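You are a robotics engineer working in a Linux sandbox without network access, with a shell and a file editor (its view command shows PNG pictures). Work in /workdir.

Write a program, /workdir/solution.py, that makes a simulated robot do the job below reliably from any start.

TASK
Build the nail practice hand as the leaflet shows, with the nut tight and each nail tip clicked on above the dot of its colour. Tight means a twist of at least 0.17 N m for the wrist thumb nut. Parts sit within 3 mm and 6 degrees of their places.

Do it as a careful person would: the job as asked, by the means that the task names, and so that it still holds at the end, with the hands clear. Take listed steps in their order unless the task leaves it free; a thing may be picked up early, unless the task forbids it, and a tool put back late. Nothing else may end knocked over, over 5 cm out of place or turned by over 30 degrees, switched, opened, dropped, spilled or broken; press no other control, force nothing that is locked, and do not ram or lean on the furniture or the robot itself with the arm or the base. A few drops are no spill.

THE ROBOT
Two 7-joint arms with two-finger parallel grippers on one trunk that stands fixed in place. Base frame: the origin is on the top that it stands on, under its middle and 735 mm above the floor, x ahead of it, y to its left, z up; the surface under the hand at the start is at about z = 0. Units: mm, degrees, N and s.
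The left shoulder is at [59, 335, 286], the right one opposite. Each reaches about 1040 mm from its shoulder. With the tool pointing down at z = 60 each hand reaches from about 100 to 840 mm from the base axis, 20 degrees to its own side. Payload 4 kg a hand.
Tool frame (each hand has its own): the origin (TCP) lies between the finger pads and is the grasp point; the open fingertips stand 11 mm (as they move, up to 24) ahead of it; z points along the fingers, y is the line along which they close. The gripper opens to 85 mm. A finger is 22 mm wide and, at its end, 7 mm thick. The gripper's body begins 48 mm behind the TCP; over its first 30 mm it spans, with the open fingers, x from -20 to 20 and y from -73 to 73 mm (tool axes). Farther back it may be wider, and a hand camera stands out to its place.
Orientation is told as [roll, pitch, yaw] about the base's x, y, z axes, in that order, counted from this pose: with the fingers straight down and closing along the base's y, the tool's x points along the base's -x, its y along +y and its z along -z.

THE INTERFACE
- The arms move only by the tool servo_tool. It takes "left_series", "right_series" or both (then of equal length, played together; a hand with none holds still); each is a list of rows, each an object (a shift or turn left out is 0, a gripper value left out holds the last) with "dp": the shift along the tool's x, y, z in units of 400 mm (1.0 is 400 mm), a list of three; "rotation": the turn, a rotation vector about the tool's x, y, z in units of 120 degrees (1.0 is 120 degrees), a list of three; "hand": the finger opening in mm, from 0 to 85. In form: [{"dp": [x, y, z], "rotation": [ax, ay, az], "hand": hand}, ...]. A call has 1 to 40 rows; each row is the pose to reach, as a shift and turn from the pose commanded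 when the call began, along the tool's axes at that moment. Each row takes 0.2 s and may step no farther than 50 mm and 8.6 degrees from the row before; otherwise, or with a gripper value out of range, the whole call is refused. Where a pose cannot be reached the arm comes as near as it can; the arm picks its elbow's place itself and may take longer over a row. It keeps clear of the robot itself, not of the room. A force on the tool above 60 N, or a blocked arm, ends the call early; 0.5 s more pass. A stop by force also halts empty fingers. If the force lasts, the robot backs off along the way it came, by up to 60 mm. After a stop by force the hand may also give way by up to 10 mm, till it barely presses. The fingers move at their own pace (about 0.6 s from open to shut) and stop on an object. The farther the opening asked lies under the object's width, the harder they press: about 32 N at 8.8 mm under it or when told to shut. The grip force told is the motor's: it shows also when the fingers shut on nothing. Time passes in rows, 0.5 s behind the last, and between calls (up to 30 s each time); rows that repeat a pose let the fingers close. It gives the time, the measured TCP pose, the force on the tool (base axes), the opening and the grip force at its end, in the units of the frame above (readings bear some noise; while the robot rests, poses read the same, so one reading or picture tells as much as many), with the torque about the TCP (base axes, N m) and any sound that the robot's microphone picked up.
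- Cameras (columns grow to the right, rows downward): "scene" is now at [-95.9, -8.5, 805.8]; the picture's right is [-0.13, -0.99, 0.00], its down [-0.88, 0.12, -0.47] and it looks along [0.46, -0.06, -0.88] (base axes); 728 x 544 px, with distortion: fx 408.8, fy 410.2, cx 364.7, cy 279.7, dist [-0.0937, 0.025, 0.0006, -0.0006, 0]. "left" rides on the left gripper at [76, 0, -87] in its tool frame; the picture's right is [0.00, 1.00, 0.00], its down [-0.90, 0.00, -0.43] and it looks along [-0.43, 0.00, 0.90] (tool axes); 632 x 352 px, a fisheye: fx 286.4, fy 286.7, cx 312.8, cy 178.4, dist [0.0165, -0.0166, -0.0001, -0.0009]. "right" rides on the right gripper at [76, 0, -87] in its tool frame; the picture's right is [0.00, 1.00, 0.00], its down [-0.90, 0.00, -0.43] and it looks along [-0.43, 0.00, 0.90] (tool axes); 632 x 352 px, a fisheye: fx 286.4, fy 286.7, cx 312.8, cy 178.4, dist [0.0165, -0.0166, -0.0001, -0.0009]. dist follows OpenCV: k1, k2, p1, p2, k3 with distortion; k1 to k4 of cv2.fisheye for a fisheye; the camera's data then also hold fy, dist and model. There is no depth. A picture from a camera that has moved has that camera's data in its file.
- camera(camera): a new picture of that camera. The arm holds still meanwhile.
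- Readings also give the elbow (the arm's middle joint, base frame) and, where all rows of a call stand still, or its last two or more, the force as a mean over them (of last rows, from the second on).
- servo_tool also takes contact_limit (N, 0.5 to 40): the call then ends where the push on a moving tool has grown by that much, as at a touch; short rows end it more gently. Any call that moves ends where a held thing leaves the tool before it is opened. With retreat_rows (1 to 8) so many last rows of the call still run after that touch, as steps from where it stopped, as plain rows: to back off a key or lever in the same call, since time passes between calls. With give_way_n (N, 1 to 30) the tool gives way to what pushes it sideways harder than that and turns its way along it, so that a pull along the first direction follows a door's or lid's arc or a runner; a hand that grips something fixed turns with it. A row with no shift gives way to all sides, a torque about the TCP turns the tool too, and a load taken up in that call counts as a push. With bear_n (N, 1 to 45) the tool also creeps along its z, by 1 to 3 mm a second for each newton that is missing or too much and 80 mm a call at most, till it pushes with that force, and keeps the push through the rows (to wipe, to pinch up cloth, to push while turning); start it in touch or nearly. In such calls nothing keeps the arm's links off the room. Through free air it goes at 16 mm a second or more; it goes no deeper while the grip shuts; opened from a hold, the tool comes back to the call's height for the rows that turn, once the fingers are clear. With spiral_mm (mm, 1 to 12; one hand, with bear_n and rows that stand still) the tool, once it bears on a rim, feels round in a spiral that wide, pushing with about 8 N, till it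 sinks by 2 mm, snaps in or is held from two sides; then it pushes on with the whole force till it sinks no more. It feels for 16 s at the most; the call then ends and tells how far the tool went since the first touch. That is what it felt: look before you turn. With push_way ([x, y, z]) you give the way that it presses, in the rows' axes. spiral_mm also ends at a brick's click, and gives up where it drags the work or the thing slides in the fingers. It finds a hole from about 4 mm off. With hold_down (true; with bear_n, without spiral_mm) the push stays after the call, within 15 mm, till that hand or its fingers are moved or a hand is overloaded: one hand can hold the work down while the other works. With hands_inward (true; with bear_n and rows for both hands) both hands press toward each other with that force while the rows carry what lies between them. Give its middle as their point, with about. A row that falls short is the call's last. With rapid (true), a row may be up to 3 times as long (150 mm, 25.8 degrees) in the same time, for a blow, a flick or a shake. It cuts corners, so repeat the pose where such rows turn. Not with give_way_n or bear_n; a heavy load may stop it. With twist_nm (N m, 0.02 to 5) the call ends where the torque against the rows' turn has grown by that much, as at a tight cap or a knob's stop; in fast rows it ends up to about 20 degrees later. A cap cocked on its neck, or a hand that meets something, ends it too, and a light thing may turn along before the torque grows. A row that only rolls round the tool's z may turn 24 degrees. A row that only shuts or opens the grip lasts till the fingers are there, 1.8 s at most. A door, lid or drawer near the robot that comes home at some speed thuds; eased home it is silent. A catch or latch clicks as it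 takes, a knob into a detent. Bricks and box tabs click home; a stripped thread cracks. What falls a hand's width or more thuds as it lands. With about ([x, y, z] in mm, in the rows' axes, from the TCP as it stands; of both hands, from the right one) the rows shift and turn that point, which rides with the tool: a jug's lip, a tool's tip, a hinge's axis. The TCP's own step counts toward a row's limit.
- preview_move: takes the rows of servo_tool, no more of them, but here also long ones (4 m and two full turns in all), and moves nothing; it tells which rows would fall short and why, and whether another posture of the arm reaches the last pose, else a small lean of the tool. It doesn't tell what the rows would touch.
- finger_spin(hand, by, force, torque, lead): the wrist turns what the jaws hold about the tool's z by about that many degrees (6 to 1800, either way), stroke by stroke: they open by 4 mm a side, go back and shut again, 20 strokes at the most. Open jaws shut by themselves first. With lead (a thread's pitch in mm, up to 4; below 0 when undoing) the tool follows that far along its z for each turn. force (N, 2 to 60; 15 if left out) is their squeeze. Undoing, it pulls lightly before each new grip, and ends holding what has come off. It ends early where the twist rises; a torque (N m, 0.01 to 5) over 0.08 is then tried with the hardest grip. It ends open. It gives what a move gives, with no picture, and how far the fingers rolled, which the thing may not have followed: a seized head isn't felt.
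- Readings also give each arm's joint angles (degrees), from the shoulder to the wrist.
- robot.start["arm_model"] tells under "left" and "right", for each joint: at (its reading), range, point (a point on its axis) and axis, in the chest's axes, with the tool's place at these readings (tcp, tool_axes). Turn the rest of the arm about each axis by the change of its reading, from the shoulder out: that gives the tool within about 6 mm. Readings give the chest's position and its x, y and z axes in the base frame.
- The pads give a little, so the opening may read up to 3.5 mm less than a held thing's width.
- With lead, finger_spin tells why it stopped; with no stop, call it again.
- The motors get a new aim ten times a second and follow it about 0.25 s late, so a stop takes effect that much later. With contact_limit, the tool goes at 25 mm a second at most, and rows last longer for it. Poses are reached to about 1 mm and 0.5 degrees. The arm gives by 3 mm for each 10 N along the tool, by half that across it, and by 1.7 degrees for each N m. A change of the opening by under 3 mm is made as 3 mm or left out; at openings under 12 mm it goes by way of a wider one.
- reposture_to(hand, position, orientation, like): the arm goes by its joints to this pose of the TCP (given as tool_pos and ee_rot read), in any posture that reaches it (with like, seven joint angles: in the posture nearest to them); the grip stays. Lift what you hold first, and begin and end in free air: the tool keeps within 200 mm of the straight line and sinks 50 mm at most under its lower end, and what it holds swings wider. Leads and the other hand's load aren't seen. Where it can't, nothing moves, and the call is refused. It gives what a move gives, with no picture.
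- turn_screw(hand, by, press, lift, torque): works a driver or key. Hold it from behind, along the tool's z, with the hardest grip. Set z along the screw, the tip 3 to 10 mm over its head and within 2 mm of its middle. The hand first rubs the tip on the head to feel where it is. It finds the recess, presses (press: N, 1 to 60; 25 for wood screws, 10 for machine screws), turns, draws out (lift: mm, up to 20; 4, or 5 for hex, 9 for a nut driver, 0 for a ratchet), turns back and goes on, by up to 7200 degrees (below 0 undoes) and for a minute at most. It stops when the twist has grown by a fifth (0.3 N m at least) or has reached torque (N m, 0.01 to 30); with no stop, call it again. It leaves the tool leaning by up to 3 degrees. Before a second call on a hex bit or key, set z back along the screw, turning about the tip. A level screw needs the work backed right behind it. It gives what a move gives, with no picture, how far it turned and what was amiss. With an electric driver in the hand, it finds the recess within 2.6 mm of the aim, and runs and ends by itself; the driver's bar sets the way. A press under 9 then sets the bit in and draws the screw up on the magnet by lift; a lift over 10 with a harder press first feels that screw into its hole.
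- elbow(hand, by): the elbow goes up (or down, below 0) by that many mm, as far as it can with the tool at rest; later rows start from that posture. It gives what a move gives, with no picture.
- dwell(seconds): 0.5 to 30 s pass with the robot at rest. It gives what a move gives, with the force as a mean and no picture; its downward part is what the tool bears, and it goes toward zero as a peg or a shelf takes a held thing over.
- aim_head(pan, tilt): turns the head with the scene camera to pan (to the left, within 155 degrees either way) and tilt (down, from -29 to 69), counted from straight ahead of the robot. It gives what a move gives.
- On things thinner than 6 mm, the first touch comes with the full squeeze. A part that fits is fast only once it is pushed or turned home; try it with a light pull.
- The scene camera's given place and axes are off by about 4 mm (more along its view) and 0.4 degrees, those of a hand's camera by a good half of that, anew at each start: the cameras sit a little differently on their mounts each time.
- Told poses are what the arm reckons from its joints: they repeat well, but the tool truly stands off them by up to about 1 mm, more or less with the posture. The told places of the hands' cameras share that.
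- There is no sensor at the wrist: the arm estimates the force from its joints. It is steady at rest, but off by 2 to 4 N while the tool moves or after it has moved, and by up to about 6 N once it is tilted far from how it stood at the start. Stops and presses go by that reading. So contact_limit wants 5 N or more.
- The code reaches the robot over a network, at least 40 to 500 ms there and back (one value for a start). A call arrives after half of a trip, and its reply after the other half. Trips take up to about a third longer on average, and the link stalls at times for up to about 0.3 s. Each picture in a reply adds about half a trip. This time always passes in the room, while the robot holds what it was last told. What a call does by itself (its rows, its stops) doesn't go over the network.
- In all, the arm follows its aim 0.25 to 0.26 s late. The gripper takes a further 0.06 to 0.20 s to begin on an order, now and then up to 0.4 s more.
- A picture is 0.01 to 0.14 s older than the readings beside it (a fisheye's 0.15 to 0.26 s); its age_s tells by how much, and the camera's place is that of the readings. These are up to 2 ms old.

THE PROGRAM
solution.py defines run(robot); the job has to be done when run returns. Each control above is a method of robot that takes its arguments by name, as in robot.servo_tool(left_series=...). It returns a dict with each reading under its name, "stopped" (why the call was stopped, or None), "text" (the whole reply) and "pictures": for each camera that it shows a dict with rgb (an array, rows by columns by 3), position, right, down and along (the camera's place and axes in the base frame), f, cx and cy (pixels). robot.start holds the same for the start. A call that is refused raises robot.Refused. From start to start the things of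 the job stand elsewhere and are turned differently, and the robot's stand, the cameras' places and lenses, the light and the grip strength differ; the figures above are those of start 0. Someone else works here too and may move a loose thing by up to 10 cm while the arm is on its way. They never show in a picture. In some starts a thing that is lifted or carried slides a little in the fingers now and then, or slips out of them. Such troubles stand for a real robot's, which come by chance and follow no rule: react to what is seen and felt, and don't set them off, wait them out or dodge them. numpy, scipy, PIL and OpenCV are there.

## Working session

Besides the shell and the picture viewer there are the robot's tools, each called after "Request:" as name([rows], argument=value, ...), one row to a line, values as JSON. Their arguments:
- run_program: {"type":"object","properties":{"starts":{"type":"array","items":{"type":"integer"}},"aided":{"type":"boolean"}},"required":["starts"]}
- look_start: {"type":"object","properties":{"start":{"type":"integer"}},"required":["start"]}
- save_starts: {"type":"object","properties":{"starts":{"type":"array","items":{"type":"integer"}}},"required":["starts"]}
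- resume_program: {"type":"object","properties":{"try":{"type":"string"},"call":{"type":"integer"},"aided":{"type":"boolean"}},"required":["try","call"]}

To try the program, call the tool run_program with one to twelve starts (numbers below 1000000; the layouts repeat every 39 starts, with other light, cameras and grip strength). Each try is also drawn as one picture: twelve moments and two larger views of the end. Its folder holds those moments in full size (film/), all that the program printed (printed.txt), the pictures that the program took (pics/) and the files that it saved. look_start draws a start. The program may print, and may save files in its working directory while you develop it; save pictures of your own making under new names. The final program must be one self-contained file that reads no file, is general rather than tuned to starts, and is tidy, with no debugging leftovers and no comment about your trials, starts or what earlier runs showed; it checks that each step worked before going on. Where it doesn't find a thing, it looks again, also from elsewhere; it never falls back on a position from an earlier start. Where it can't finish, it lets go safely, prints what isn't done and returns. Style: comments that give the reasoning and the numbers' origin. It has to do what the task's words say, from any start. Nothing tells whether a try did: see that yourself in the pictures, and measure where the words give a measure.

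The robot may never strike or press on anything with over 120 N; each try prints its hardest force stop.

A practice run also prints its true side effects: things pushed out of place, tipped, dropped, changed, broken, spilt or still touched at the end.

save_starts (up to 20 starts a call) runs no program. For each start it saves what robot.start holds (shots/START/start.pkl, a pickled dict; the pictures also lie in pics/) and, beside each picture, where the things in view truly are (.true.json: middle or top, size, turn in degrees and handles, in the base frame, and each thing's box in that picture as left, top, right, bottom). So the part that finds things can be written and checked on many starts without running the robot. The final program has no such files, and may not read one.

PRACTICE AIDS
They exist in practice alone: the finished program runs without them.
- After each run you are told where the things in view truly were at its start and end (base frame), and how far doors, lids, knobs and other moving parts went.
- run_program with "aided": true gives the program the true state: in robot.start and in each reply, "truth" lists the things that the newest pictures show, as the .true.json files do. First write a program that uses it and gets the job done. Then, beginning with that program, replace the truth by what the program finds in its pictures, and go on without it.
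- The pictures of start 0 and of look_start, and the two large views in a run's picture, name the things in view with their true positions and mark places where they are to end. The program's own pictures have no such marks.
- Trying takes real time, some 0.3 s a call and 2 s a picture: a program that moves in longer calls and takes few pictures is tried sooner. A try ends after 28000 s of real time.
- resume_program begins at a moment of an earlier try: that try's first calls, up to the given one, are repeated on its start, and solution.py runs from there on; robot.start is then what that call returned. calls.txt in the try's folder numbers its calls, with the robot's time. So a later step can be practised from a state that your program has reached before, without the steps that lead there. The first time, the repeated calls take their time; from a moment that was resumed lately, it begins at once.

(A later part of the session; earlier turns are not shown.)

```bash
cd /workdir; cat src/70_skills.py src/75_mount.py
```

```text
# --------------------------------------------------------------------------
# Handling the loose parts
# --------------------------------------------------------------------------
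HOVER = 40.0  # over a hold: the pads clear the parts, and the camera still sees them large


def measure_lying(cell, part, pictures):
    """Measure a loose part from close by; what turns out to be something else is struck off the list."""
    guess = levelled(part.pose, cell.ground(part.pose.p))
    pictures = cell.masked(pictures, guess.p, part)
    found = fit_lying(pictures, part.kind, guess)
    if part.kind in TIPS and part.either_way:
        turned = fit_lying(pictures, part.kind, levelled(found.pose, guess.p[2]) * HALF_TURN)
        print(f"  ways {merit(found):.3f} {merit(turned):.3f}")  # DEV
        found = turned if merit(turned) > merit(found) + 0.02 else found
    print("  located", part.kind, show(found.pose), f"{found.match:.2f} {found.seen:.2f} {found.scatter:.2f}", tru(part.kind, part.pose.p))  # DEV
    if found.match < least_match(part.kind, 0) - 0.15:
        cell.forget(part, mirage=True)
        raise Outdated(f"the {part.kind} is not where it was")
    part.pose = flat(*found.pose.p, guess.yaw if part.kind == "nut" else found.pose.yaw)  # the nut is round
    part.score = found.match
    clear = [picture for picture in pictures if picture.shows(part.pose.out(footprint(part.kind))).all()]
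    if part.kind in TIPS and clear:
        gaps = colour_gaps(tip_colour(clear[0], part.pose))
        likeliest = min((kind for kind in TIPS if kind in cell.wanted()), key=gaps.get)
        print("  colour", {k: round(float(v), 1) for k, v in gaps.items() if v < 2})  # DEV
        if gaps[likeliest] < gaps[part.kind] - 0.5:
            part.kind = likeliest
            raise Outdated(f"seen from close by, this is the {likeliest}")


def locate(cell, part, hold, opening):
    """Measure a loose part and what lies round it, and end hovering over the hold."""
    planned = part.pose
    pictures = cell.two_views(hold.arm, (planned * hold.tool).raised(HOVER), planned.out(points_of(part.kind)), opening)
    take_stock(cell, pictures[0], but=part)
    measure_lying(cell, part, pictures)
    if differ(planned, part.pose, 4, 8):
        raise Outdated(f"the {part.kind} lies otherwise than planned for")


def lower(arm, goal, limit=8.0):
    """Go down to the goal till something is met. Gives the height left to go."""
    if arm.aim.p[2] - goal.p[2] > 22:
        arm.line(goal.raised(16), contact_limit=limit + 6, step=20.0)
    if arm.pose.p[2] - goal.p[2] < 22:
        arm.line(goal, step=4.0, rest=1, contact_limit=limit)
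    return arm.pose.p[2] - goal.p[2]


def withdraw(arm, height=HOVER):
    arm.line(arm.pose.raised(height), rest=1, step=15.0)


def roomy_opening(cell, part, pose, hold):
    """As wide as the things round the part allow."""
    play = next((play for play in (14, 10) if jaw_gap(cell, part, pose * hold.tool, hold.width, play) > 1.5), 6)
    return min(hold.width + play, WIDE_OPEN)


def pick(cell, part, hold):
    """Take a part in one hand, and measure how it sits there."""
    arm = hold.arm
    locate(cell, part, hold, roomy_opening(cell, part, part.pose, hold))
    if not usable(cell, part, part.pose, [hold], margin=0.2):
        raise Outdated(f"there is no room for the jaws beside the {part.kind}")
    arm.set_jaws(roomy_opening(cell, part, part.pose, hold))
    tool = part.pose * hold.tool
    if lower(arm, tool) > 1.5:
        raise Trouble(f"the jaws don't get down beside the {part.kind}")
    print("  at grip", tool.step_to(arm.pose), arm.force)  # DEV
    if part.kind in TIPS:  # pictures tell its height to a millimetre only, a touch on the ground to a third of that
        arm.line(tool.raised(-3.5), step=2.0, rest=1, pressing=True)
        rise = (arm.lowest(arm.pose, arm.opening) - part.pose.p[2]) * UP
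        print("  ground", rise[2].round(1), arm.force, round(part.pose.p[2], 1))  # DEV
        part.pose = part.pose.shifted(rise)
        arm.line(tool.shifted(rise), rest=2, pressing=True)
    arm.follow([arm.aim] * 3, opening=max(hold.width - 15, 0), pressing=True)  # 9 mm under it gives the full grip
    if abs(arm.opening - hold.width) > 2.5:
        cell.forget(part, mirage=True)
        raise Trouble(f"the jaws closed to {arm.opening} mm on the {part.kind}")
    # Closing shifts and turns the part only toward the middle between the jaws.
    found = cell.measure([cell.photo(arm)], part, part.pose, [0.5, 2, 0.05, 0.05, 0.05, 4], 3, axes=turn_z(arm.pose.yaw))
    print("  gripped", arm.opening, arm.reading("gripper_force"), part.pose.step_to(found.pose), f"{found.match:.2f}")  # DEV
    cell.forget(part)
    arm.taken_from, arm.grip = part.pose, arm.opening
    arm.held, part.pose = part, arm.pose.inverse() * found.pose
    arm.line(arm.aim.raised(HOVER), step=12.0)


def in_hand(arm, picture):
    """Measure the held part anew: it may have slid along the pads, or swung between them. Gives the match."""
    part, solids = arm.held, SHAPES[arm.held.kind]
    picture, guess, axes = picture.without(solids), arm.pose * part.pose, turn_z(arm.pose.yaw)
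    # A tip shifts by a millimetre or so as it is lifted, and is too small for a picture to tell its height and pitch.
    creep, swing = (2.0, 0.1) if part.kind in TIPS else (0.4, 1.0)
    found = fit([picture], solids, guess, [creep, 0.6, 0.2 * swing, 0.5, swing, 1], reach=2, axes=axes)
    slid = fit([picture], solids, guess, [5, 1, 2 * swing, 1, 8 * swing, 2], reach=8, axes=axes)
    slid = fit([picture], solids, slid.pose, [2, 1, swing, 1, 4 * swing, 1], reach=2.5, axes=axes)
    for f in (found, slid): d = guess.step_to(f.pose); print("  in hand", d[:3] @ axes, d[3:] @ axes, f"{f.match:.2f} {f.seen:.2f} {f.scatter:.2f}", show(f.pose), tru(part.kind, guess.p))  # DEV
    if slid.match > found.match + 0.12:
        found = slid
    part.pose = arm.pose.inverse() * found.pose
    return found.match


def let_go(arm, play):
    """Take off any push, then open the jaws a little. Gives the part, with its pose in the base frame."""
    part, tool = arm.held, arm.pose
    if np.linalg.norm(arm.aim.p - tool.p) > 2:
        arm.line(tool, rest=1, pressing=True)
    arm.held, part.pose = None, tool * part.pose
    arm.follow([tool] * 3, opening=min(arm.grip + play, WIDE_OPEN), pressing=True)
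    return part


def put_down(cell, arm, pose):
    cell.go(arm, pose.raised(HOVER) * arm.held.pose.inverse())
    in_hand(arm, cell.photo(arm))
    lower(arm, pose.raised(-1.5) * arm.held.pose.inverse(), limit=6.0)
    part = let_go(arm, 8.0)
    part.pose = levelled(part.pose, pose.p[2])
    cell.loose.append(part)
    withdraw(arm)


def push(cell, arm, unloaded, force):
    """Push straight down till the force is reached or a snap is heard."""
    snaps = cell.snaps
    for _ in range(14):
        missing = force - (arm.force - unloaded)[2]
        if cell.snaps > snaps or missing < 2:
            break
        arm.line(arm.aim.raised(-np.clip(missing / 3.3, 1.5, 4)), step=1.5, rest=2, pressing=True)  # 3.3 N a mm at most
        print("  push", arm.pose.p, arm.force - unloaded, cell.snaps - snaps)  # DEV


def slide(cell, part, hold, goal):
    """Slide a part by pressing on it: the pads hold on it better than it does on the ground."""
    arm = hold.arm
    locate(cell, part, hold, hold.width)
    start, top, goal = part.pose, part.pose * hold.tool, levelled(goal, part.pose.p[2])
    if lower(arm, top.raised(3)) > 2:
        raise Trouble(f"the jaws meet something over the {part.kind}")
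    unloaded = arm.force
    arm.line(top.raised(-3 if part.kind in TIPS else -4), step=2.0, rest=2, pressing=True)  # the arm gives: some 5 N
    path = between(start, goal, 6.0, 2.0)
    if part.kind in LARGE:
        push(cell, arm, unloaded, 12.0)  # so that its own weight adds little to its friction
        if abs(wrap(goal.yaw - start.yaw)) > 0.3 * np.linalg.norm(goal.p - start.p):
            # On the spot the ground resists a turn more than the pads can, but hardly while the part goes in circles.
            path = [pose.shifted(np.clip(cell.gap(pose.out(footprint(part.kind)), but=part) - 2, 0, 7) * toward(45 * k))
                    for k, pose in enumerate(path)]
    print("  pressed", top.step_to(arm.pose), arm.force - unloaded)  # DEV
    pressed = start.inverse() * arm.aim
    rows = [pose * pressed for pose in path + [goal] * 3]
    for k in range(0, len(rows), 40):
        arm.follow(rows[k:k + 40], pressing=True)
    print("  slid", start.step_to(goal), arm.force - unloaded)  # DEV
    withdraw(arm)
    part.pose = goal
    cell.forget(part)  # it may have lagged behind
    glance(cell, goal.p, 220)
    print("  now", show(goal), tru(part.kind, goal.p))  # DEV


class Clamp:
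    """The back between both hands. `frame` is the pose that they are told to hold it at."""

    def __init__(self, cell, part, holds):
        self.cell, self.part, self.holds, self.frame = cell, part, holds, part.pose
        self.arms = [hold.arm for hold in holds]
        middles = [hold.tool.out((0, 0, fingertip_reach(hold.width))) * (1, 1, 0) for hold in holds]
        inward = (middles[1] - middles[0]) / np.linalg.norm(middles[1] - middles[0])
        self.inward, self.gap = [inward, -inward], CLAMP_PLAY
        self.unloaded = None  # the force readings before the hands close in

    def tools(self, frame, gap):
        return [frame * hold.tool.shifted(-gap * way) for hold, way in zip(self.holds, self.inward)]

    def move(self, frame, gap=None, step=12.0, **options):
        frames = between(self.frame, frame, step, 3.0)
        stages = list(zip(frames, np.linspace(self.gap, self.gap if gap is None else gap, len(frames) + 1)[1:]))
        for k in range(0, len(stages), 30):
            self.frame, self.gap = stages[k:k + 30][-1]
            rows = [self.tools(*stage) for stage in stages[k:k + 30]] + [self.tools(self.frame, self.gap)] * 3
            series = {f"{arm.side}_series": arm.rows(poses) for arm, poses in zip(self.arms, zip(*rows))}
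            stopped = self.cell.call("servo_tool", **series, **options)["stopped"]
            for arm, tool in zip(self.arms, rows[-1]):
                arm.aim = arm.pose if stopped else tool
            if stopped:
                raise Trouble(f"the hands were stopped round the back: {stopped}")
        print("  clamp", show(frame), round(self.gap, 1), *[(arm.aim.step_to(arm.pose), arm.force) for arm in self.arms])  # DEV

    def squeeze(self):
        return np.mean([(unloaded - arm.force) @ (self.frame.R @ way)
                        for arm, unloaded, way in zip(self.arms, self.unloaded, self.inward)])

    def take(self):
        (lead, mate), cell, part = self.arms, self.cell, self.part
        locate(cell, part, self.holds[0], CLAMP_OPENING)
        if not all(usable(cell, part, part.pose, [hold], play=0, margin=2.0) for hold in self.holds):
            raise Outdated("there is no room for the jaws beside the back")
        self.frame = part.pose.raised(HOVER)
        near, far = self.tools(self.frame, self.gap)
        lead.line(near)
        if not mate.travel(self.tools(self.frame.raised(25), 30.0)[1], CLAMP_OPENING):
            raise Trouble(f"the {mate.side} arm finds no way to the back")
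        mate.line(far)
        self.move(part.pose.raised(14))
        self.move(part.pose, step=4.0, contact_limit=10)
        self.unloaded = [arm.force for arm in self.arms]
        for gap in (-3.0, -6.0, -8.0, -10.0):  # the arms give by about half a millimetre a newton
            self.move(self.frame, gap=gap)
            print("  squeeze", round(self.squeeze(), 1))  # DEV
            if self.squeeze() > 13:
                break
        found = cell.measure([cell.photo(lead)], part, part.pose, level_spread(2, height=0.05, turn=3), reach=4)
        print("  clamped", part.pose.step_to(found.pose), f"{found.match:.2f} {found.seen:.2f}")  # DEV
        if self.squeeze() < 6 or found.match < 0.45:
            self.open()
            raise Trouble("the hands get no hold of the back")
        cell.forget(part)
        lead.held, lead.grip, part.pose = part, 0.0, lead.pose.inverse() * found.pose

    def carry(self, goal):
        """To over the goal, by way of the carrying height."""
        path = carry_poses(self.frame, goal)
        self.move(path[0])
        self.sight()
        self.move(path[-1])

    def sight(self):
        """(true pose of the back, picture)."""
        lead, solids = self.arms[0], SHAPES["back"]
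        picture, guess = self.cell.photo(lead), lead.pose * self.part.pose
        found = fit([picture.without(solids)], solids, guess, [2, 2, 2, 2, 2, 2], reach=5)
        print("  back", guess.step_to(found.pose), f"{found.match:.2f} {found.seen:.2f} squeeze {self.squeeze():.0f}", show(found.pose), tru("back", found.pose.p))  # DEV
        if found.match < 0.4 or found.pose.tilt > 12:
            raise Trouble("the back has slipped between the hands")
        self.part.pose = lead.pose.inverse() * found.pose
        return found.pose, picture

    def put_back(self, place):
        path = carry_poses(self.frame, place)
        try:
            for pose in (path[0], path[-1], place.raised(3)):
                self.move(pose)
        finally:
            self.open()

    def open(self):
        self.arms[0].held = None
        self.move(self.frame, gap=CLAMP_PLAY)
        self.move(self.frame.raised(50))


# --------------------------------------------------------------------------
# Putting the parts on
# --------------------------------------------------------------------------
NUT_LEAD_IN = 6.5  # a nut that is only set on the stud stands this much over its seat
NUT_TWIST = 0.24  # N m: the 0.17 asked for, and room for the error of the wrist's estimate


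def seats_for(tips):
    """All seats in the leaflet's order; `tips` are the kinds of tip from the thumb to the little finger."""
    holes, middle = np.c_[PIN_HOLES[::-1], (0, 0)], np.zeros((1, 3))
    palm = Seat("palm", PALM_ON_REST, None, holes, STUD_TOP - REST_TOP)
    fingers = [Seat(kind, PALM_ON_REST * flat(*peg, LEDGE, direction) * flat(*-ring_of(kind)), palm,
                    np.array([ring_of(kind), tenon_of(kind)]), PEG_TOP - LEDGE) for kind, peg, direction, _ in DIGITS]
    back = Seat("back", PALM_ON_REST.raised(BLOCK_TOP), None, holes, STUD_TOP - REST_TOP - BLOCK_TOP)
    nut = Seat("nut", back.pose * flat(*PIN_HOLES[1], BACK_TOP), back, middle, back.depth - BACK_TOP)
    nails = [Seat(tip, finger.pose * flat(0, tenon_of(finger.kind)[1] - SOCKET, NAIL_BED), finger, middle, 3.0)
             for tip, finger in zip(tips, fingers)]
    # The jaws need room beside a finger, so those that have the least between their neighbours go first.
    return [palm, *(fingers[k] for k in (4, 1, 0, 3, 2)), back, nut, *nails]


def sight_seat(cell, arm, hover, seat):
    """(true pose of the seat, last picture). The hand ends at `hover`."""
    pictures = cell.two_views(arm, hover, (cell.rest * seat.pose).out(seat.focus))
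    rest = cell.confirm_rest(pictures)
    target = rest * seat.pose
    if seat.base:  # on their pins and in their cradles the parts have about a millimetre of play
        base, anchor = rest * seat.base.pose, target.out(seat.focus[0])
        found = cell.measure(pictures, seat.base, base, level_spread(1.5, turn=2.0), reach=4)
        print("  base", seat.base.kind, base.step_to(found.pose), f"{found.match:.2f} {found.seen:.2f}", tru(seat.base.kind, base.p), show(found.pose))  # DEV
        if found.match < 0.35:
            raise Trouble(f"the {seat.base.kind} is not in its place")
        target = target.shifted(found.pose.out(base.into(anchor)) - anchor)
    if seat.kind == "nut":  # it has the least play of all
        stud = fit(pictures, SHAPES["stud"], target, level_spread(1.5, 0.05, 0.05), reach=2.5)
        print("  stud", target.step_to(stud.pose)[:2], f"{stud.match:.2f} {stud.seen:.2f}")  # DEV
        target = stud.pose if stud.match > 0.5 else target
    return target, pictures[-1]


def aim_at(cell, arm, seat):
    """Hover over the seat, and find the tool pose that puts the held part there."""
    target = cell.rest * seat.pose
    target, picture = sight_seat(cell, arm, levelled(target, CARRY_HEIGHT) * arm.held.pose.inverse(), seat)
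    if in_hand(arm, picture) < 0.3:
        raise Trouble(f"the {seat.kind} has shifted in the jaws")
    return target * arm.held.pose.inverse()


def offsets_round(radius):
    """Sideways offsets to try in turn when a part misses its peg."""
    return [np.zeros(3)] + [radius * ring * toward(angle + 45 * ring) for ring in (1, 2) for angle in (0, 180, 90, 270)]


def set_on(cell, arm, seat):
    """Lower the held part onto its pins, peg or stud, and let go."""
    proud = NUT_LEAD_IN + 1 if seat.kind == "nut" else 0.0
    for offset in [np.zeros(3)] + offsets_round(1.1):
        tool = aim_at(cell, arm, seat).shifted(offset)
        arm.line(tool.raised(seat.depth + 4), rest=1)
        free = arm.force  # DEV
        short = lower(arm, tool.raised(proud - 2.5)) - 2.5
        print("  down", round(short, 1), tool.step_to(arm.pose), arm.force - free, arm.reading("ft_torque"))  # DEV
        if short < 1.8:
            let_go(arm, 7.0)
            return withdraw(arm)
        arm.line(arm.aim.raised(seat.depth + 6))
    raise Trouble(f"the {seat.kind} doesn't go on")


def set_on_back(cell, part, holds, seat):
    """Carry the back with both hands, and steer it down over the stud and the guide pin by sight."""
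    clamp = Clamp(cell, part, holds)
    hover = carry_poses(part.pose, cell.rest * seat.pose)[-1] * holds[0].tool
    target = sight_seat(cell, holds[0].arm, hover, seat)[0]  # first, for the back will hide the pins
    clamp.take()
    start = clamp.frame

    def steer(height, offset):
        """Gives how much higher the back ends than it should."""
        clamp.move(levelled(target.shifted(offset), height) * clamp.sight()[0].inverse() * clamp.frame, step=3.0)
        return clamp.sight()[0].p[2] - height

    try:
        clamp.carry(target)
        cell.confirm_rest([clamp.sight()[1]])
        for offset in offsets_round(1.3)[:5]:
            steer(CARRY_HEIGHT - 4, offset)
            # The jaws end level with the back's underside, so it drops the last 4 mm onto the palm.
            if all(steer(height, offset) < 3.5 for height in (STUD_TOP - 7, GUIDE_TOP - 5)):
                return clamp.open()
            clamp.move(clamp.frame.raised(CARRY_HEIGHT - clamp.frame.p[2]), step=6.0)
        raise Trouble("the back doesn't go onto its pins")
    except Trouble:
        clamp.put_back(start)
        raise


def find_tenon(cell, arm, tool, along):
    """Touch the finger here and there till the held tip sinks over the tenon. Gives whether it has.

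    Sunk it stands about 0.5 mm over `tool`, and on the tenon's top 1.7 mm more. Differences of height are felt
    much better than heights are seen, so the first touch misses on purpose.
    """
    snaps, heights = cell.snaps, []
    for offset in [3.5 * along, *offsets_round(1.2), 3.5 * along]:
        arm.line(tool.shifted(offset).raised(6), rest=2)
        free = arm.force  # DEV
        arm.line(tool.shifted(offset).raised(min(np.median(heights) - 3.3, -1) if heights else 0), step=2.0, rest=2, pressing=True)
        touched = arm.pose
        heights.append(touched.p[2] - tool.p[2])
        print("  touch", tool.shifted(offset).step_to(arm.pose), arm.force - free, cell.snaps - snaps)  # DEV
        if cell.snaps > snaps or heights[-1] < min(np.median(heights[:-1] or heights) - 0.9, 2.2):
            return True
        arm.line(touched.raised(6 - heights[-1]), rest=1)
        if cell.snaps > snaps:  # it clicked at the last moment, and would take the whole hand along
            arm.line(touched, rest=1, pressing=True)
            return True
    return False


def set_on_tip(cell, arm, seat):
    """Find the tenon with the tip's socket, push the tip home and let go."""
    snaps, tool = cell.snaps, aim_at(cell, arm, seat)
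    unloaded = arm.force
    if not find_tenon(cell, arm, tool, (cell.rest * seat.pose).R[:, 1]):
        arm.held.pose, arm.taken_from = arm.held.pose * HALF_TURN, arm.taken_from * HALF_TURN
        arm.held.either_way = False
        raise Trouble(f"the {seat.kind} finds no tenon, and may be the wrong way round")
    if cell.snaps == snaps:
        push(cell, arm, unloaded, 20.0)  # with more it would slide up between the pads
    let_go(arm, 7.0)
    withdraw(arm)
    seat.fast = cell.snaps > snaps


def bears_tip(picture, kind, pose):
    """A bare finger's end has much the outline of a nail tip, so the colour has to tell."""
    top = tip_colour(picture, pose)
    if kind != "white tip":
        return colour_gaps(top)[kind] < 1.25
    skin = np.median(picture.colours(picture.pixels(pose.out(circle(0, 22, 2, 2.5, 8)))[None])[0], 0)
    top, skin = ((colour - colour.mean()) / colour.max() for colour in (top, skin))
    return np.linalg.norm(top - skin) > 0.5 * np.linalg.norm(skin)


def sits(cell, seat, pictures):
    """The part's true pose if it is seen at its seat, else None."""
    pose = cell.confirm_rest(pictures) * seat.pose
    heights = (0, NUT_LEAD_IN) if seat.kind == "nut" else (0, 5) if seat.kind == "back" else (0,)
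    found = best_of(cell.measure(pictures, seat, pose.raised(height), level_spread(2, 1.5, 3), reach=3) for height in heights)
    print("  sits", seat.kind, pose.step_to(found.pose), f"{found.match:.2f} {found.seen:.2f}", tru(seat.kind, found.pose.p), "wanted", show(pose), seat.kind in TIPS and bears_tip(pictures[-1], seat.kind, found.pose))  # DEV
    if found.match < 0.42 or differ(found.pose, pose, 3, 6):
        return None
    return found.pose if seat.kind not in TIPS or bears_tip(pictures[-1], seat.kind, found.pose) else None


def approach_seated(cell, seat, holds, opening):
    """Hover over a part that is on its seat, with the easiest of the holds. Gives (arm, tool pose of that hold)."""
    pose = cell.rest * seat.pose
    holds = usable(cell, seat, pose, holds, margin=0.5)
    if not holds:
        raise Trouble(f"no arm gets at the {seat.kind} on the hand")
    hold = holds[0]
    pose = sits(cell, seat, cell.two_views(hold.arm, (pose * hold.tool).raised(HOVER), pose.out(seat.focus), opening))
    if pose is None:
        raise Trouble(f"the {seat.kind} is not on its seat")
    return hold.arm, levelled(pose) * hold.tool


def tighten(cell, seat):
    """Spin the nut down its 6 turns of thread, 1 mm each, till the twist is reached."""
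    arm, tool = approach_seated(cell, seat, [hold for hold in pinches(cell, "nut") if hold.mounts], 35.0)
    if lower(arm, tool) > 1.5:
        raise Trouble("the jaws don't get down beside the nut")
    for _ in range(6):
        reply = arm.command("finger_spin", by=1800, force=20, torque=NUT_TWIST, lead=1.0)
        print("  spin", arm.pose.p, arm.force, tool.p)  # DEV
        if reply["stopped"]:
            break
    arm.set_jaws(max(arm.opening, 32))
    withdraw(arm)
    pose = sits(cell, seat, [cell.photo(arm)])
    if "torque asked for" not in (reply["stopped"] or "") or pose is None or pose.p[2] > seat.pose.p[2] + 3:
        raise Trouble(f"the nut is not tight: {reply['stopped']}")


def press_home(cell, seat):
    """Press a tip that has not clicked in the jaws; a push fit takes 45 N at the most."""
    arm, tool = approach_seated(cell, seat, presses(cell, seat.kind), 0.0)
    lower(arm, tool.raised(4))
    snaps = cell.snaps
    push(cell, arm, arm.force, 46.0)
    arm.line(tool.raised(HOVER), step=10.0, rest=1)
    if cell.snaps == snaps:
        raise Trouble(f"the {seat.kind} doesn't click on")
```

```bash
cd /workdir; cat src/80_job.py src/60_grips.py
```

```text
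# --------------------------------------------------------------------------
# The job
# --------------------------------------------------------------------------
MOST_TROUBLES, MOST_ROUNDS = 7, 25  # for one part


def prepare(cell):
    """Find the large things, calibrate the hands' cameras on the rest, and read its dots."""
    for arm in cell.arms:  # nothing is known of the table yet, so go straight up first
        arm.line(arm.pose.raised(max(PARK_HEIGHT - arm.pose.p[2], 0)))
    for attempts_left in (3, 2, 1, 0):
        try:
            survey(cell)
            cell.seats = seats_for(read_dots(cell, [picture for arm in cell.arms for picture in calibrate(cell, arm)]))
            return
        except Trouble as trouble:
            if not attempts_left:
                raise
            print(f"Looking again: {trouble}.")


def next_move(cell, seat):
    """The next thing to do toward filling this seat."""
    if not cell.stock_taken:  # all parts have to be known, for the jaws must keep clear of them
        for tray in cell.trays:
            glance(cell, tray.pose.p, 270)
        search(cell, KIT, (250,))
        cell.stock_taken = True
    search(cell, [seat.kind], (250, 180))
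    parts = sorted((part for part in cell.loose if part.kind == seat.kind), key=lambda part: -part.score)
    if not parts:
        cell.mirages.clear()
        raise Trouble(f"the {seat.kind} is not to be found")
    errands = [Errand(cell, part, seat.pose) for part in parts[:cell.wanted()[seat.kind]]]
    for margin in (2.0, 1.0, 0.3):
        moves = [move for errand in errands if (move := errand.next_move(margin))]
        if moves:
            return min(moves, key=lambda move: move.how != "mount")
    # Other parts may be in the way: take the nearest one elsewhere.
    place = parts[0].pose.p
    for other in sorted(cell.loose, key=lambda part: np.linalg.norm(part.pose.p - place))[1:5]:
        its_seat = next(each for each in cell.seats if each.kind == other.kind)
        if np.linalg.norm(other.pose.p - place) < 280 and (move := Errand(cell, other, its_seat.pose).stopover(1.0, place)):
            return move
    cell.forget(parts[0])
    raise Trouble(f"no arm gets hold of the {seat.kind}")


def carry_out(cell, move, seat):
    part, hold = move.part, move.holds[0]
    print(f"-- {move.how} {part.kind}", [(h.arm.side, np.round(heading_and_lean(part.pose * h.tool)).tolist()) for h in move.holds], move.goal and show(move.goal), len(REC.log))  # DEV
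    if move.how == "slide":
        return slide(cell, part, hold, move.goal)
    if part.kind == "back":
        set_on_back(cell, part, move.holds, seat)
    else:
        pick(cell, part, hold)
        if move.how == "carry":
            return put_down(cell, hold.arm, move.goal)
        (set_on_tip if part.kind in TIPS else set_on)(cell, hold.arm, seat)
    cell.built.append(seat)
    if sits(cell, seat, [cell.photo(hold.arm)]) is None:
        raise Trouble(f"the {seat.kind} is not seen on its seat")


def free_hands(cell):
    """Put back what is held, or else set it down on the spot, and lift the hands clear."""
    for arm in cell.arms:
        if arm.held:
            try:
                put_down(cell, arm, arm.taken_from)
            except Trouble as trouble:
                print(f"Letting go here: {trouble}.")
        if arm.held:
            lower(arm, arm.pose.raised(-150))
            cell.last_seen[arm.held.kind] = let_go(arm, 8.0).pose.p
        if arm.lowest(arm.pose, arm.opening) < CARRY_HEIGHT:
            if arm.reading("gripper_force") > 5:
                arm.set_jaws(min(arm.opening + 8, WIDE_OPEN))
            withdraw(arm, 50)


def inspect(cell, seat):
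    """Whether the part is on its seat, seen from close by with empty hands."""
    picture = cell.look_at((cell.rest * seat.pose).p, 160)
    return picture is not None and sits(cell, seat, [picture]) is not None


def recover(cell, seat):
    """After a trouble: empty the hands, find the rest again, and see whether the part is on or not."""
    free_hands(cell)
    for attempts_left in (2, 1, 0):
        try:
            survey(cell)
            picture = cell.look_at(cell.rest.p + REST_TOP * UP, 230)
            if picture:
                cell.check_rest([picture])
            break
        except Trouble as trouble:
            if not attempts_left:
                raise Lost(trouble) from None
    if seat in cell.built:
        cell.built.remove(seat)
    if inspect(cell, seat):
        cell.built.append(seat)
    cell.upset = False


def install(cell, seat):
    """Fetch a part, put it on and fasten it, however many tries that takes within reason."""
    troubles = 0
    for arm in cell.arms:
        arm.setbacks.clear()
    for _ in range(MOST_ROUNDS):
        try:
            if cell.upset:
                recover(cell, seat)
            if seat not in cell.built:
                carry_out(cell, next_move(cell, seat), seat)
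            if seat in cell.built:
                if not seat.fast and seat.kind in ("nut", *TIPS):
                    (tighten if seat.kind == "nut" else press_home)(cell, seat)
                seat.fast = True
                return
        except Lost:
            raise
        except Outdated as news:
            print(f"Planning anew: {news}.")
        except Trouble as trouble:
            print(f"Trying again: {trouble}.")
            for arm in cell.arms:
                arm.setbacks.append(arm.aim.R)
            troubles, cell.upset = troubles + 1, True
            if troubles == MOST_TROUBLES:
                break
    raise Trouble(f"the {seat.kind} could not be put on")


def stand_clear(cell):
    try:
        free_hands(cell)
        for arm in cell.arms:
            arm.park()
    except Trouble as trouble:
        print(f"The arms stay where they are: {trouble}.")


def run(robot):
    cell = Cell(robot)
    try:
        prepare(cell)
        for seat in cell.seats:
            print("==", seat.kind, len(REC.log))  # DEV
            try:
                install(cell, seat)
            except Trouble as trouble:
                if seat.kind not in TIPS or isinstance(trouble, Lost):  # no later step needs a tip
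                    raise
                print(f"Going on without it: {trouble}.")
    except Trouble as trouble:
        print(f"Stopping: {trouble}.")
    stand_clear(cell)
    left = [seat.kind for seat in cell.seats if not (seat.fast and seat in cell.built)] if cell.seats else KIT
    print(f"Not done: {', '.join(left)}." if left else "The hand is built, its nut tight and all tips clicked on.")


# --------------------------------------------------------------------------
# Ways to hold the parts: pinched, pressed from above to slide them, or clamped between both hands
# --------------------------------------------------------------------------
@dataclass(eq=False)
class Hold:
    arm: Arm
    tool: Pose  # in the part's frame
    width: float  # between the jaws
    cost: float
    mounts: bool = True  # else it is good only for setting the part down elsewhere


@dataclass
class Pinch:
    spot: tuple  # between the jaws, in the part's frame
    across: float  # direction in which the jaws close
    width: float
    low: float  # the jaws touch from this height over the part's underside ...
    high: float  # ... up to this one
    lean: float  # the most that the tool may lean
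    cost: float = 0.0

    def tool(self, heading, lean):
        """The tool in the part's frame, with the touching piece of the pads centred on the spot."""
        tool = tool_pose((0, 0, 0), self.across + heading, lean)
        pad = tool.out([(x, 0, fingertip_reach(self.width) - z) for x in range(-11, 12, 2) for z in range(0, 30, 2)])
        rise = self.low - pad[:, 2].min()
        middle = pad[pad[:, 2] + rise <= self.high].mean(0)
        return tool.shifted((self.spot[0] - middle[0], self.spot[1] - middle[1], rise))


def waist_of(kind):
    """Where a finger is highest and has room for the jaws: between the palm and the cradle."""
    return 0.0, ring_of(kind)[1] - 0.45 * FINGER_SIZES[kind][0]


# The higher pinches clear a tray's rim. The back has none: it is wider than the jaws open,
# and they squeeze it out where it tapers.
PINCHES = {
    "palm": [Pinch((-10.4, -16.0), 0, 75.5, LEDGE + 2, BLOCK_TOP, 30)],  # the block, in front of the thumb's peg
    "back": [],
    "nut": [Pinch((0, 0), across, 24.5, low, 14.0, 60, low - 3) for across in range(0, 180, 30) for low in (3.0, 6.5)],
    **{kind: [Pinch(waist_of(kind), 0, width, 3.0, 13.0, 40), Pinch(waist_of(kind), 0, width, 6.5, 13.0, 20, 4)]
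       for kind, (_, width) in FINGER_SIZES.items()},
    **{kind: [Pinch((0, 1.0), 0, 14.3, 0.7, 5.0, 40)] for kind in TIPS},
}
# Spot on the top, opening of the jaws (wide apart they also turn the part), most lean.
PRESSES = {
    "palm": ((-8, 14, BLOCK_TOP), 56.0, 60), "back": ((0, -3, BACK_TOP), 70.0, 60), "nut": ((0, 0, 14.0), 0.0, 60),
    **{kind: ((*waist_of(kind), 16.0), 0.0, 40) for kind in FINGER_SIZES},
    **{kind: ((0, 0, 8.0), 0.0, 40) for kind in TIPS},
}
# Direction, and offset from the middle, of the lines along which the back has opposite sides within 10 degrees.
CLAMP_LINES = [(0, 0), (170, 0), (160, 0), (110, -3), (100, 0), (90, 3), (80, 6), (70, 8), (60, 12)]
CLAMP_OPENING, CLAMP_PLAY = 16.0, 7.0
# (lean toward the back, roll along its edge): with more, a jaw's corner would ride over the 12 mm edge.
CLAMP_SLANTS = [(lean, side * roll) for lean, rolls in ((0, (8, 14, 20)), (5, (14,)), (10, (8,)), (15, (4,)))
                for roll in rolls for side in (1, -1)] + [(0, 0), (10, 0), (20, 0)]
LEANS = (0, 10, -10, 20, -20, 30, -30, 40, 50, 58)


def pinches(cell, kind):
    """The nut is spun about the tool's own axis, and a tip pushed straight home: a leaning hold won't mount them."""
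    most = 0 if kind == "nut" else 20 if kind in TIPS else 90
    return [Hold(arm, pinch.tool(heading, lean), pinch.width, pinch.cost + abs(lean) / 5, abs(lean) <= most)
            for pinch in PINCHES[kind] for heading in (90, -90) for lean in LEANS if abs(lean) <= pinch.lean
            for arm in cell.arms]


def presses(cell, kind):
    spot, opening, most = PRESSES[kind]
    holds = []
    for heading, lean in itertools.product(range(0, 360, 15), [lean for lean in LEANS if abs(lean) <= most]):
        tool = tool_pose((0, 0, 0), heading, lean)
        jaws = tool.out(jaw_points(opening))
        touch = jaws[jaws[:, 2] < jaws[:, 2].min() + 0.1].mean(0)
        holds += [Hold(arm, tool.shifted(spot - touch), opening, abs(lean) / 5) for arm in cell.arms]
    return holds


def clamps(arm, direction, offset):
    """Holds on one edge of the back: both jaws of a hand touch it with their sides, like a V block."""
    sides, out = ConvexHull(HAND_OUTLINE).equations, toward(direction)
    ahead = sides[sides[:, :2] @ out[:2] > 1e-6]
    starts = [(0, -3, 0) + (offset + way * (CLAMP_OPENING + JAW_THICK) / 2) * toward(direction + 90) for way in (-1, 1)]
    ends = np.array([p - out * np.max((ahead[:, :2] @ p[:2] + ahead[:, 2]) / (ahead[:, :2] @ out[:2])) for p in starts])
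    normal, holds = bearing(ends[1] - ends[0]) - 90, []
    for (lean, roll), camera_in in itertools.product(CLAMP_SLANTS, (True, False)):
        tool = tool_pose((0, 0, 0), normal + 180, lean) if camera_in else tool_pose((0, 0, 0), normal, -lean)
        tool = tool.nudged(np.r_[0, 0, 0, roll * toward(normal)])
        jaws = tool.out(jaw_points(CLAMP_OPENING))
        touch = tool.out((-JAW_WIDTH / 2 * (-1) ** camera_in, 0, fingertip_reach(CLAMP_OPENING)))
        shift = (ends.mean(0) - touch) * (1, 1, 0) + (1.0 - jaws[:, 2].min()) * UP
        holds.append(Hold(arm, tool.shifted(shift), CLAMP_OPENING, lean / 10 + abs(roll) / 4, camera_in))
    return holds


def jaw_gap(cell, part, tool, width, play):
    """Between other things and the jaws, from `play` wider than their hold to closed on it."""
    return cell.gap(tool.out(np.vstack([jaw_points(min(width + play, WIDE_OPEN)), jaw_points(width)])), but=part)


def usable(cell, part, pose, holds, play=6.0, margin=1.0):
    """The holds that an arm can take or leave with the part at this pose, easiest first."""
    found = []
    for hold in holds:
        tool, opening = pose * hold.tool, min(hold.width + 2 * play, WIDE_OPEN)
        cost = hold.arm.discomfort(tool, opening)
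        if np.isfinite(cost):
            cost = max(cost, hold.arm.discomfort(tool.raised(45), opening))
        if np.isfinite(cost) and jaw_gap(cell, part, tool, hold.width, play) > margin:
            found.append(replace(hold, cost=hold.cost + cost))
    return sorted(found, key=lambda hold: hold.cost)
```

```bash
cd /workdir; cat src/50_cell.py; sed -n 150,215p runs/021_start15/printed.txt | cut -c1-230
```

```text
# --------------------------------------------------------------------------
# What is known about the table
# --------------------------------------------------------------------------
class Cell:
    def __init__(self, robot):
        self.robot, self.readings = robot, robot.start
        self.arms = [Arm(self, side) for side in SIDES]
        self.leaflet = self.rest = self.bounds = None
        self.trays, self.loose, self.stock_taken = [], [], False
        self.seats, self.built = [], []
        self.mirages = []  # sightings that a close look or the jaws have not borne out
        self.last_seen = {}  # where each kind of part went missing
        self.snaps = 0
        self.upset = False  # something has gone wrong, so things may not be where they were

    def call(self, name, **arguments):
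        try:
            self.readings = getattr(self.robot, name)(**arguments)
        except self.robot.Refused as refusal:
            raise Trouble(f"{name} was refused: {refusal}") from None
        self.snaps += bool(re.search("heard:.*snap", self.readings["text"]))
        return self.readings

    def forget(self, part, mirage=False):
        self.loose.remove(part)
        self.last_seen[part.kind] = part.pose.p
        self.mirages += [part] * mirage

    def wanted(self):
        """How many parts of each kind are still to go on."""
        return Counter(KIT) - Counter(seat.kind for seat in self.built)

    def other_than(self, arm):
        return self.arms[arm is self.arms[0]]

    def things(self, but=None):
        """(pose, solids) of all that lies on the table."""
        things = [(tray.pose, SHAPES["rim"]) for tray in self.trays]
        things += [(part.pose, SHAPES[part.kind]) for part in self.loose if part is not but]
        things += [(self.rest * part.pose, SHAPES[part.kind]) for part in self.built if part is not but]
        return things if but == "rest" else things + [(self.rest, SHAPES["rest"])]

    def ground(self, point):
        if outside(self.rest, REST_SIZE, point) < 0:
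            return REST_TOP
        return TRAY_FLOOR if any(outside(tray.pose, TRAY_SIZE, point) < 0 for tray in self.trays) else 0.0

    def mark_bounds(self):
        """Furniture stands round the table. The room near the kit and the shoulders is known to be free."""
        slabs = [self.rest] + [tray.pose for tray in self.trays]
        corners = [pose.out(prism(oblong(0, 0, *TRAY_SIZE)[::5], 0, 0)) for pose in slabs]
        spots = [circle(*p, 220, 8) for p in np.vstack(corners + [part.pose.p for part in self.loose])]
        spots += [circle(*shoulder_of(side), 90, 8) for side in SIDES]
        self.bounds = ConvexHull(np.vstack(spots)[:, :2]).equations

    def beyond_bounds(self, points):
        return (points[..., :2] @ self.bounds[:, :2].T + self.bounds[:, 2]).max(-1)

    def distance_to_room(self, points, side):
        """For the arm's bulk: table, walls, the head's mast, the other arm's post, leaflet and furniture."""
        distances = [points[:, 2] + 8, SIDE_LIMIT - np.abs(points[:, 1]), post_distance(points, (0, 0), 53, 62),
                     box_distance(points, (-60, -28, 60), (79, 28, 114)),
                     box_distance(points, (-150, -25, 100), (15, 25, 900)),
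                     post_distance(points, shoulder_of(side)[:2] * (1, -1), 70, 400)]
        if self.leaflet is not None:
            distances.append(SHAPES["leaflet"][0].distance(self.leaflet.into(points)))
        if self.bounds is not None:
            distances.append(np.maximum(-self.beyond_bounds(points), points[:, 2] - FURNITURE_TOP))
        return np.min(distances, 0)

    def distance_to_work(self, points):
        """From the room that the finished hand and its nut take up."""
        if self.rest is None:
            return np.full(len(points), np.inf)
        palm, stud = (self.rest * PALM_ON_REST).out([(0, 0, 0), (*PIN_HOLES[1], 0)])[:, :2]
        return np.minimum(post_distance(points, palm, 60, REST_TOP + BLOCK_TOP + BACK_TOP),
                          post_distance(points, stud, 13, STUD_TOP + 3))

    def passing_height(self, point):
        """Jaws and load travel at least so high: over the loose parts, and near the rest over its stud."""
        away = 0 if self.rest is None else outside(self.rest, REST_SIZE, point)
        return 6 + np.interp(away, [80, 160], [STUD_TOP, TRAY_FLOOR + PEG_TOP])

    def gap(self, points, but=None):
        """The least distance of the points from anything on the table, up to 10 mm."""
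        least = 10.0
        for pose, solids in self.things(but):
            local = pose.into(points)
            low, high = local.min(0) - least, local.max(0) + least
            for solid in solids:
                if solid.planes is not None and (solid.low < high).all() and (solid.high > low).all():
                    least = min(least, solid.distance(local).min())
        return least

    def photo(self, arm):
        data = self.robot.camera(camera=arm.side)["pictures"][arm.side]
        blinds = [(each.pose, jaw_solids(each.opening)) for each in self.arms]
        blinds += [(self.leaflet, SHAPES["leaflet"]), (flat(0, 0, 0), SHAPES["robot"])]
        return Picture(data, arm.mount, blinds + ([(arm.pose * arm.held.pose, SHAPES[arm.held.kind])] if arm.held else []))

    def two_views(self, arm, hover, points, opening=None):
        """Pictures from straight above the points and then from `hover`: together they also tell heights."""
        heading, middle = toward(heading_and_lean(hover)[0]), points.mean(0)
        over = middle + heading * max(((points - middle) @ heading).max() - 18, 0)  # the picture ends soon on that side
        pictures = []
        for share, lift in itertools.product((1.0, 0.5), (0, 35)):
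            above = hover.shifted(share * (over - hover.out(CAMERA_ON_TOOL)) * (1, 1, 0)).raised(lift)
            above = above.raised(max(self.passing_height(above.p) - arm.lowest(above, opening or arm.opening), 0))
            if np.isfinite(arm.discomfort(above, opening or arm.opening)) and self.reach(arm, above, opening):
                pictures.append(self.photo(arm))
                break
        self.go(arm, hover, opening)
        return pictures + [self.photo(arm)]

    def masked(self, pictures, point, but):
        """The pictures without what the things round the point hide."""
        near = [(pose, solids) for pose, solids in self.things(but) if np.linalg.norm(pose.p - point) < 260]
        return [picture.behind(near) for picture in pictures]

    def measure(self, pictures, part, guess, spread, reach, **options):
        return fit(self.masked(pictures, guess.p, part), SHAPES[part.kind], guess, spread, reach, **options)

    def reach(self, arm, tool, opening=None):
        """Travel, with the other arm out of the way. Gives whether the arm got there."""
        self.other_than(arm).park()
        return arm.travel(tool, opening)

    def go(self, arm, tool, opening=None):
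        if not self.reach(arm, tool, opening):
            arm.setbacks.append(tool.R)
            raise Trouble(f"the {arm.side} arm finds no way to {tool.p.round()}")

    def viewpoint(self, arm, point, distance, headings):
        """(cost, tool pose) that shows the point from as straight above as the arm manages."""
        best = np.inf, None
        for heading, slant, off_tool in itertools.product(headings, (0, 15, -15, 30, 45, 55), (12, 25)):
            # The line of sight slants out from the vertical, and lies `off_tool` degrees off the tool's z.
            tool = tool_pose((0, 0, 0), heading, slant + off_tool)
            sight = np.sin(np.radians(slant)) * toward(heading) - np.cos(np.radians(slant)) * UP
            tool = tool.shifted(point - distance * sight - tool.out(CAMERA_ON_TOOL))
            cost = abs(slant) / 5 + abs(wrap(heading - heading_and_lean(arm.aim)[0])) / 120
            if cost < best[0] and arm.lowest(tool, WIDE_OPEN) > self.passing_height(tool.p) + 10:
                best = min(best, (cost + arm.discomfort(tool), tool), key=lambda pair: pair[0])
        return best

    def look_at(self, point, distance):
        """A picture of the point by the arm that gets there more easily; None if neither does."""
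        views = [(arm, *self.viewpoint(arm, point, distance, range(0, 360, 30))) for arm in self.arms]
        arm, _, tool = min(views, key=lambda view: view[1] + np.linalg.norm(view[0].pose.p - point) / 250)
        return self.photo(arm) if tool and self.reach(arm, tool, WIDE_OPEN) else None

    def check_rest(self, pictures):
        """Measure the rest. A view that shows little of it only confirms its place."""
        pictures = self.masked(pictures, self.rest.p, "rest")
        found = fit(pictures, SHAPES["rest"], self.rest, level_spread(3, 1.0, 1.5), reach=5)
        if found.match < 0.75:
            found = best_of([found, fit_near(pictures, SHAPES["rest"], self.rest)])
        print("  rest", show(found.pose), f"{found.match:.2f} {found.seen:.2f}", tru("practice hand rest", self.rest.p))  # DEV
        if found.match < 0.5:
            raise Trouble("the rest is not where it was")
        if found.match > 0.75 or differ(found.pose, self.rest, 5, 2):
            self.rest = levelled(found.pose, 0)
        return found

    def confirm_rest(self, pictures):
        """The rest's pose as these pictures have it, provided that the plans made for it still hold."""
        before, found = self.rest, self.check_rest(pictures)
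        if differ(self.rest, before, 12, 5):
            raise Trouble("the rest has been moved")
        return found.pose
  [282] servo_tool left hand out of reach, approached as far as the arm can: row 2 (row 2: joint 7 at its end (1 is at the shoulder); short by 8.0 mm and 5.0 degrees)
STRAYED left [831.8  -7.6  93.1] [852.1  12.3 109.5] [  46.8   83.4   92.    42.9   90.9  -63.9 -175.6]
  [283] servo_tool left hand out of reach, approached as far as the arm can: row 2 (row 2: joint 7 at its end (1 is at the shoulder); short by 5.0 mm and 5.0 degrees)
STRAYED left [831.8  -7.7  93.3] [830.7   4.6  74.5] [  46.8   83.4   91.9   43.    90.9  -63.9 -175.5]
  [284] servo_tool left hand out of reach, approached as far as the arm can: row 2 (row 2: joint 7 at its end (1 is at the shoulder); short by 5.0 mm and 5.0 degrees)
STRAYED left [830.9  -8.3  93.2] [830.7   4.6 109.5] [  47.3   83.4   91.8   43.9   90.6  -63.5 -175.6]
  [285] servo_tool left hand out of reach, approached as far as the arm can: row 2 (row 2: joint 7 at its end (1 is at the shoulder); short by 3.0 mm and 4.0 degrees)
STRAYED left [831.   -7.8  92.9] [809.4  -3.2  74.5] [  47.3   83.1   90.7   44.    91.6  -63.  -175.5]
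Trying again: the left arm finds no way to [809.  -3.  75.].
elbow left [ 37.9  51.9  89.3  78.5 102.9 -94.4 -93. ]
  -> [  22.5   32.1   41.2   77.9  135.4  -67.4 -107.2]
REPOSTURE left [450.  554.9 429.6] [  -1.3   23.3   50.5   61.   161.9 -103.1  -74.8]
REFUSED reposture_to it found no way there; nothing moved
survey 0.91 {'rest': ('[548.6  55.8   0. ] yaw 164.2 tilt 0.0', np.float64(0.68)), 'green tray': ('[874.5 -32.3  -0. ] yaw -0.7 tilt 0.0', np.float64(0.96)), 'grey tray': ('[236.5 -44.3  -0. ] yaw 177.1 tilt 0.0', np.float64(0.91)
survey 0.91 {'rest': ('[548.4  55.9   0. ] yaw 164.2 tilt 0.0', np.float64(0.69)), 'green tray': ('[874.5 -32.3  -0. ] yaw -0.7 tilt 0.0', np.float64(0.96)), 'grey tray': ('[236.3 -44.3  -0.1] yaw 177.0 tilt 0.0', np.float64(0.93)
survey 0.91 {'rest': ('[548.4  55.9   0. ] yaw 164.2 tilt 0.0', np.float64(0.69)), 'green tray': ('[879.8 -33.   -0. ] yaw -0.8 tilt 0.0', np.float64(0.98)), 'grey tray': ('[236.3 -44.3  -0.1] yaw 177.0 tilt 0.0', np.float64(0.93)
survey 0.91 {'rest': ('[548.4  55.9   0. ] yaw 164.2 tilt 0.0', np.float64(0.69)), 'green tray': ('[879.8 -33.   -0. ] yaw -0.8 tilt 0.0', np.float64(0.98)), 'grey tray': ('[236.3 -44.3  -0.1] yaw 177.0 tilt 0.0', np.float64(0.93)
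survey 0.91 {'rest': ('[550.3  55.6   0. ] yaw 164.1 tilt 0.0', np.float64(0.69)), 'green tray': ('[879.8 -33.   -0. ] yaw -0.8 tilt 0.0', np.float64(0.98)), 'grey tray': ('[236.3 -44.3  -0.1] yaw 177.0 tilt 0.0', np.float64(0.93)
  rest [548.9  51.4  -0.4] yaw 163.9 tilt 0.0 0.94 0.69 T[550, 51] z0 yaw 164 tilt 0
  rest [549.2  51.3  -1. ] yaw 163.8 tilt 0.0 0.95 0.55 T[550, 51] z0 yaw 164 tilt 0
  sits back [ 0.1  3.1 -1.4  0.   0.   1.2] 0.28 0.95 T[815, -3] z4 yaw -88 tilt 0 wanted [547.5   3.4  37. ] yaw 163.8 tilt 0.0 False
-- slide back [('right', [62.0, 40.0])] [801.  -15.5   3.4] yaw -177.7 tilt 0.0 308
REPOSTURE left [450.  555.7 430.5] [  -2.1   22.9   48.8   60.9  162.7 -102.9  -75.3]
  [314] servo_tool the right upper arm leant on something, up to 35 N / hardest press of base, trunk or arm so far: 35 N
elbow right [  2.3  81.1 -61.5  33.6  35.7  49.   41.8]
  [315] elbow the right upper arm leant on something, up to 36 N / hardest press of base, trunk or arm so far: 36 N
  -> [  8.8  74.8 -23.5  34.2 -11.3  46.6  58.2]
  [316] servo_tool hardest press of base, trunk or arm so far: 36 N
  [318] servo_tool hardest press of base, trunk or arm so far: 36 N
  [319] servo_tool hardest press of base, trunk or arm so far: 36 N
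  stock [('nut', [749.0, 201.0], 0.98)] dropped []
  located back [813.7  -5.5   2.7] yaw -87.5 tilt 0.0 0.82 0.63 0.47 T[815, -3] z4 yaw -88 tilt 0
  [321] servo_tool hardest press of base, trunk or arm so far: 36 N
  [322] servo_tool hardest press of base, trunk or arm so far: 36 N
  [323] servo_tool hardest press of base, trunk or arm so far: 36 N
  [324] servo_tool hardest press of base, trunk or arm so far: 36 N
  push [810.7  -7.5  33.1] [-1.1 -1.5  5.9] 0
  [325] servo_tool hardest press of base, trunk or arm so far: 36 N
  push [810.7  -7.4  33. ] [-1.8 -1.8  7.3] 0
  [326] servo_tool hardest press of base, trunk or arm so far: 36 N
  push [810.8  -7.1  32.6] [-2.6 -2.2  9.4] 0
  [327] servo_tool hardest press of base, trunk or arm so far: 36 N
  push [811.1  -6.9  32.6] [-3.2 -2.3 10.5] 0
  pressed [ 1.2  0.2 -1.2  0.6 -0.1  0.2] [-3.2 -2.3 10.5]
  [328] servo_tool hardest press of base, trunk or arm so far: 36 N
  [329] servo_tool hardest press of base, trunk or arm so far: 36 N
  slid [-12.6 -10.    0.   -0.   -0.  -90.2] [-4.  -1.9 10.4]
  [330] servo_tool hardest press of base, trunk or arm so far: 36 N
  [331] servo_tool hardest press of base, trunk or arm so far: 36 N
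  [332] servo_tool hardest press of base, trunk or arm so far: 36 N
  stock [('nut', [749.0, 201.0], 0.98), ('back', [797.0, -13.0], 0.93)] dropped []
  now [801.  -15.5   2.7] yaw -177.7 tilt 0.0 T[798, -11] z4 yaw -169 tilt 0
-- mount back [('right', [106.0, 0.0]), ('left', [105.0, -15.0])] None 334
  [334] servo_tool hardest press of base, trunk or arm so far: 36 N
  [335] servo_tool hardest press of base, trunk or arm so far: 36 N
  [337] servo_tool hardest press of base, trunk or arm so far: 36 N
  [338] servo_tool hardest press of base, trunk or arm so far: 36 N
  rest [549.8  49.8  -0.7] yaw 163.9 tilt 0.0 0.96 0.33 T[550, 51] z0 yaw 164 tilt 0
  [340] servo_tool hardest press of base, trunk or arm so far: 36 N
  [341] servo_tool hardest press of base, trunk or arm so far: 36 N
  [343] servo_tool hardest press of base, trunk or arm so far: 36 N
  [344] servo_tool hardest press of base, trunk or arm so far: 36 N
  stock [] dropped []
  located back [796.6 -12.1   3. ] yaw -169.3 tilt 0.0 0.87 0.80 0.44 T[798, -11] z4 yaw -169 tilt 0
  [346] servo_tool hardest press of base, trunk or arm so far: 36 N
  [347] servo_tool hardest press of base, trunk or arm so far: 36 N
```

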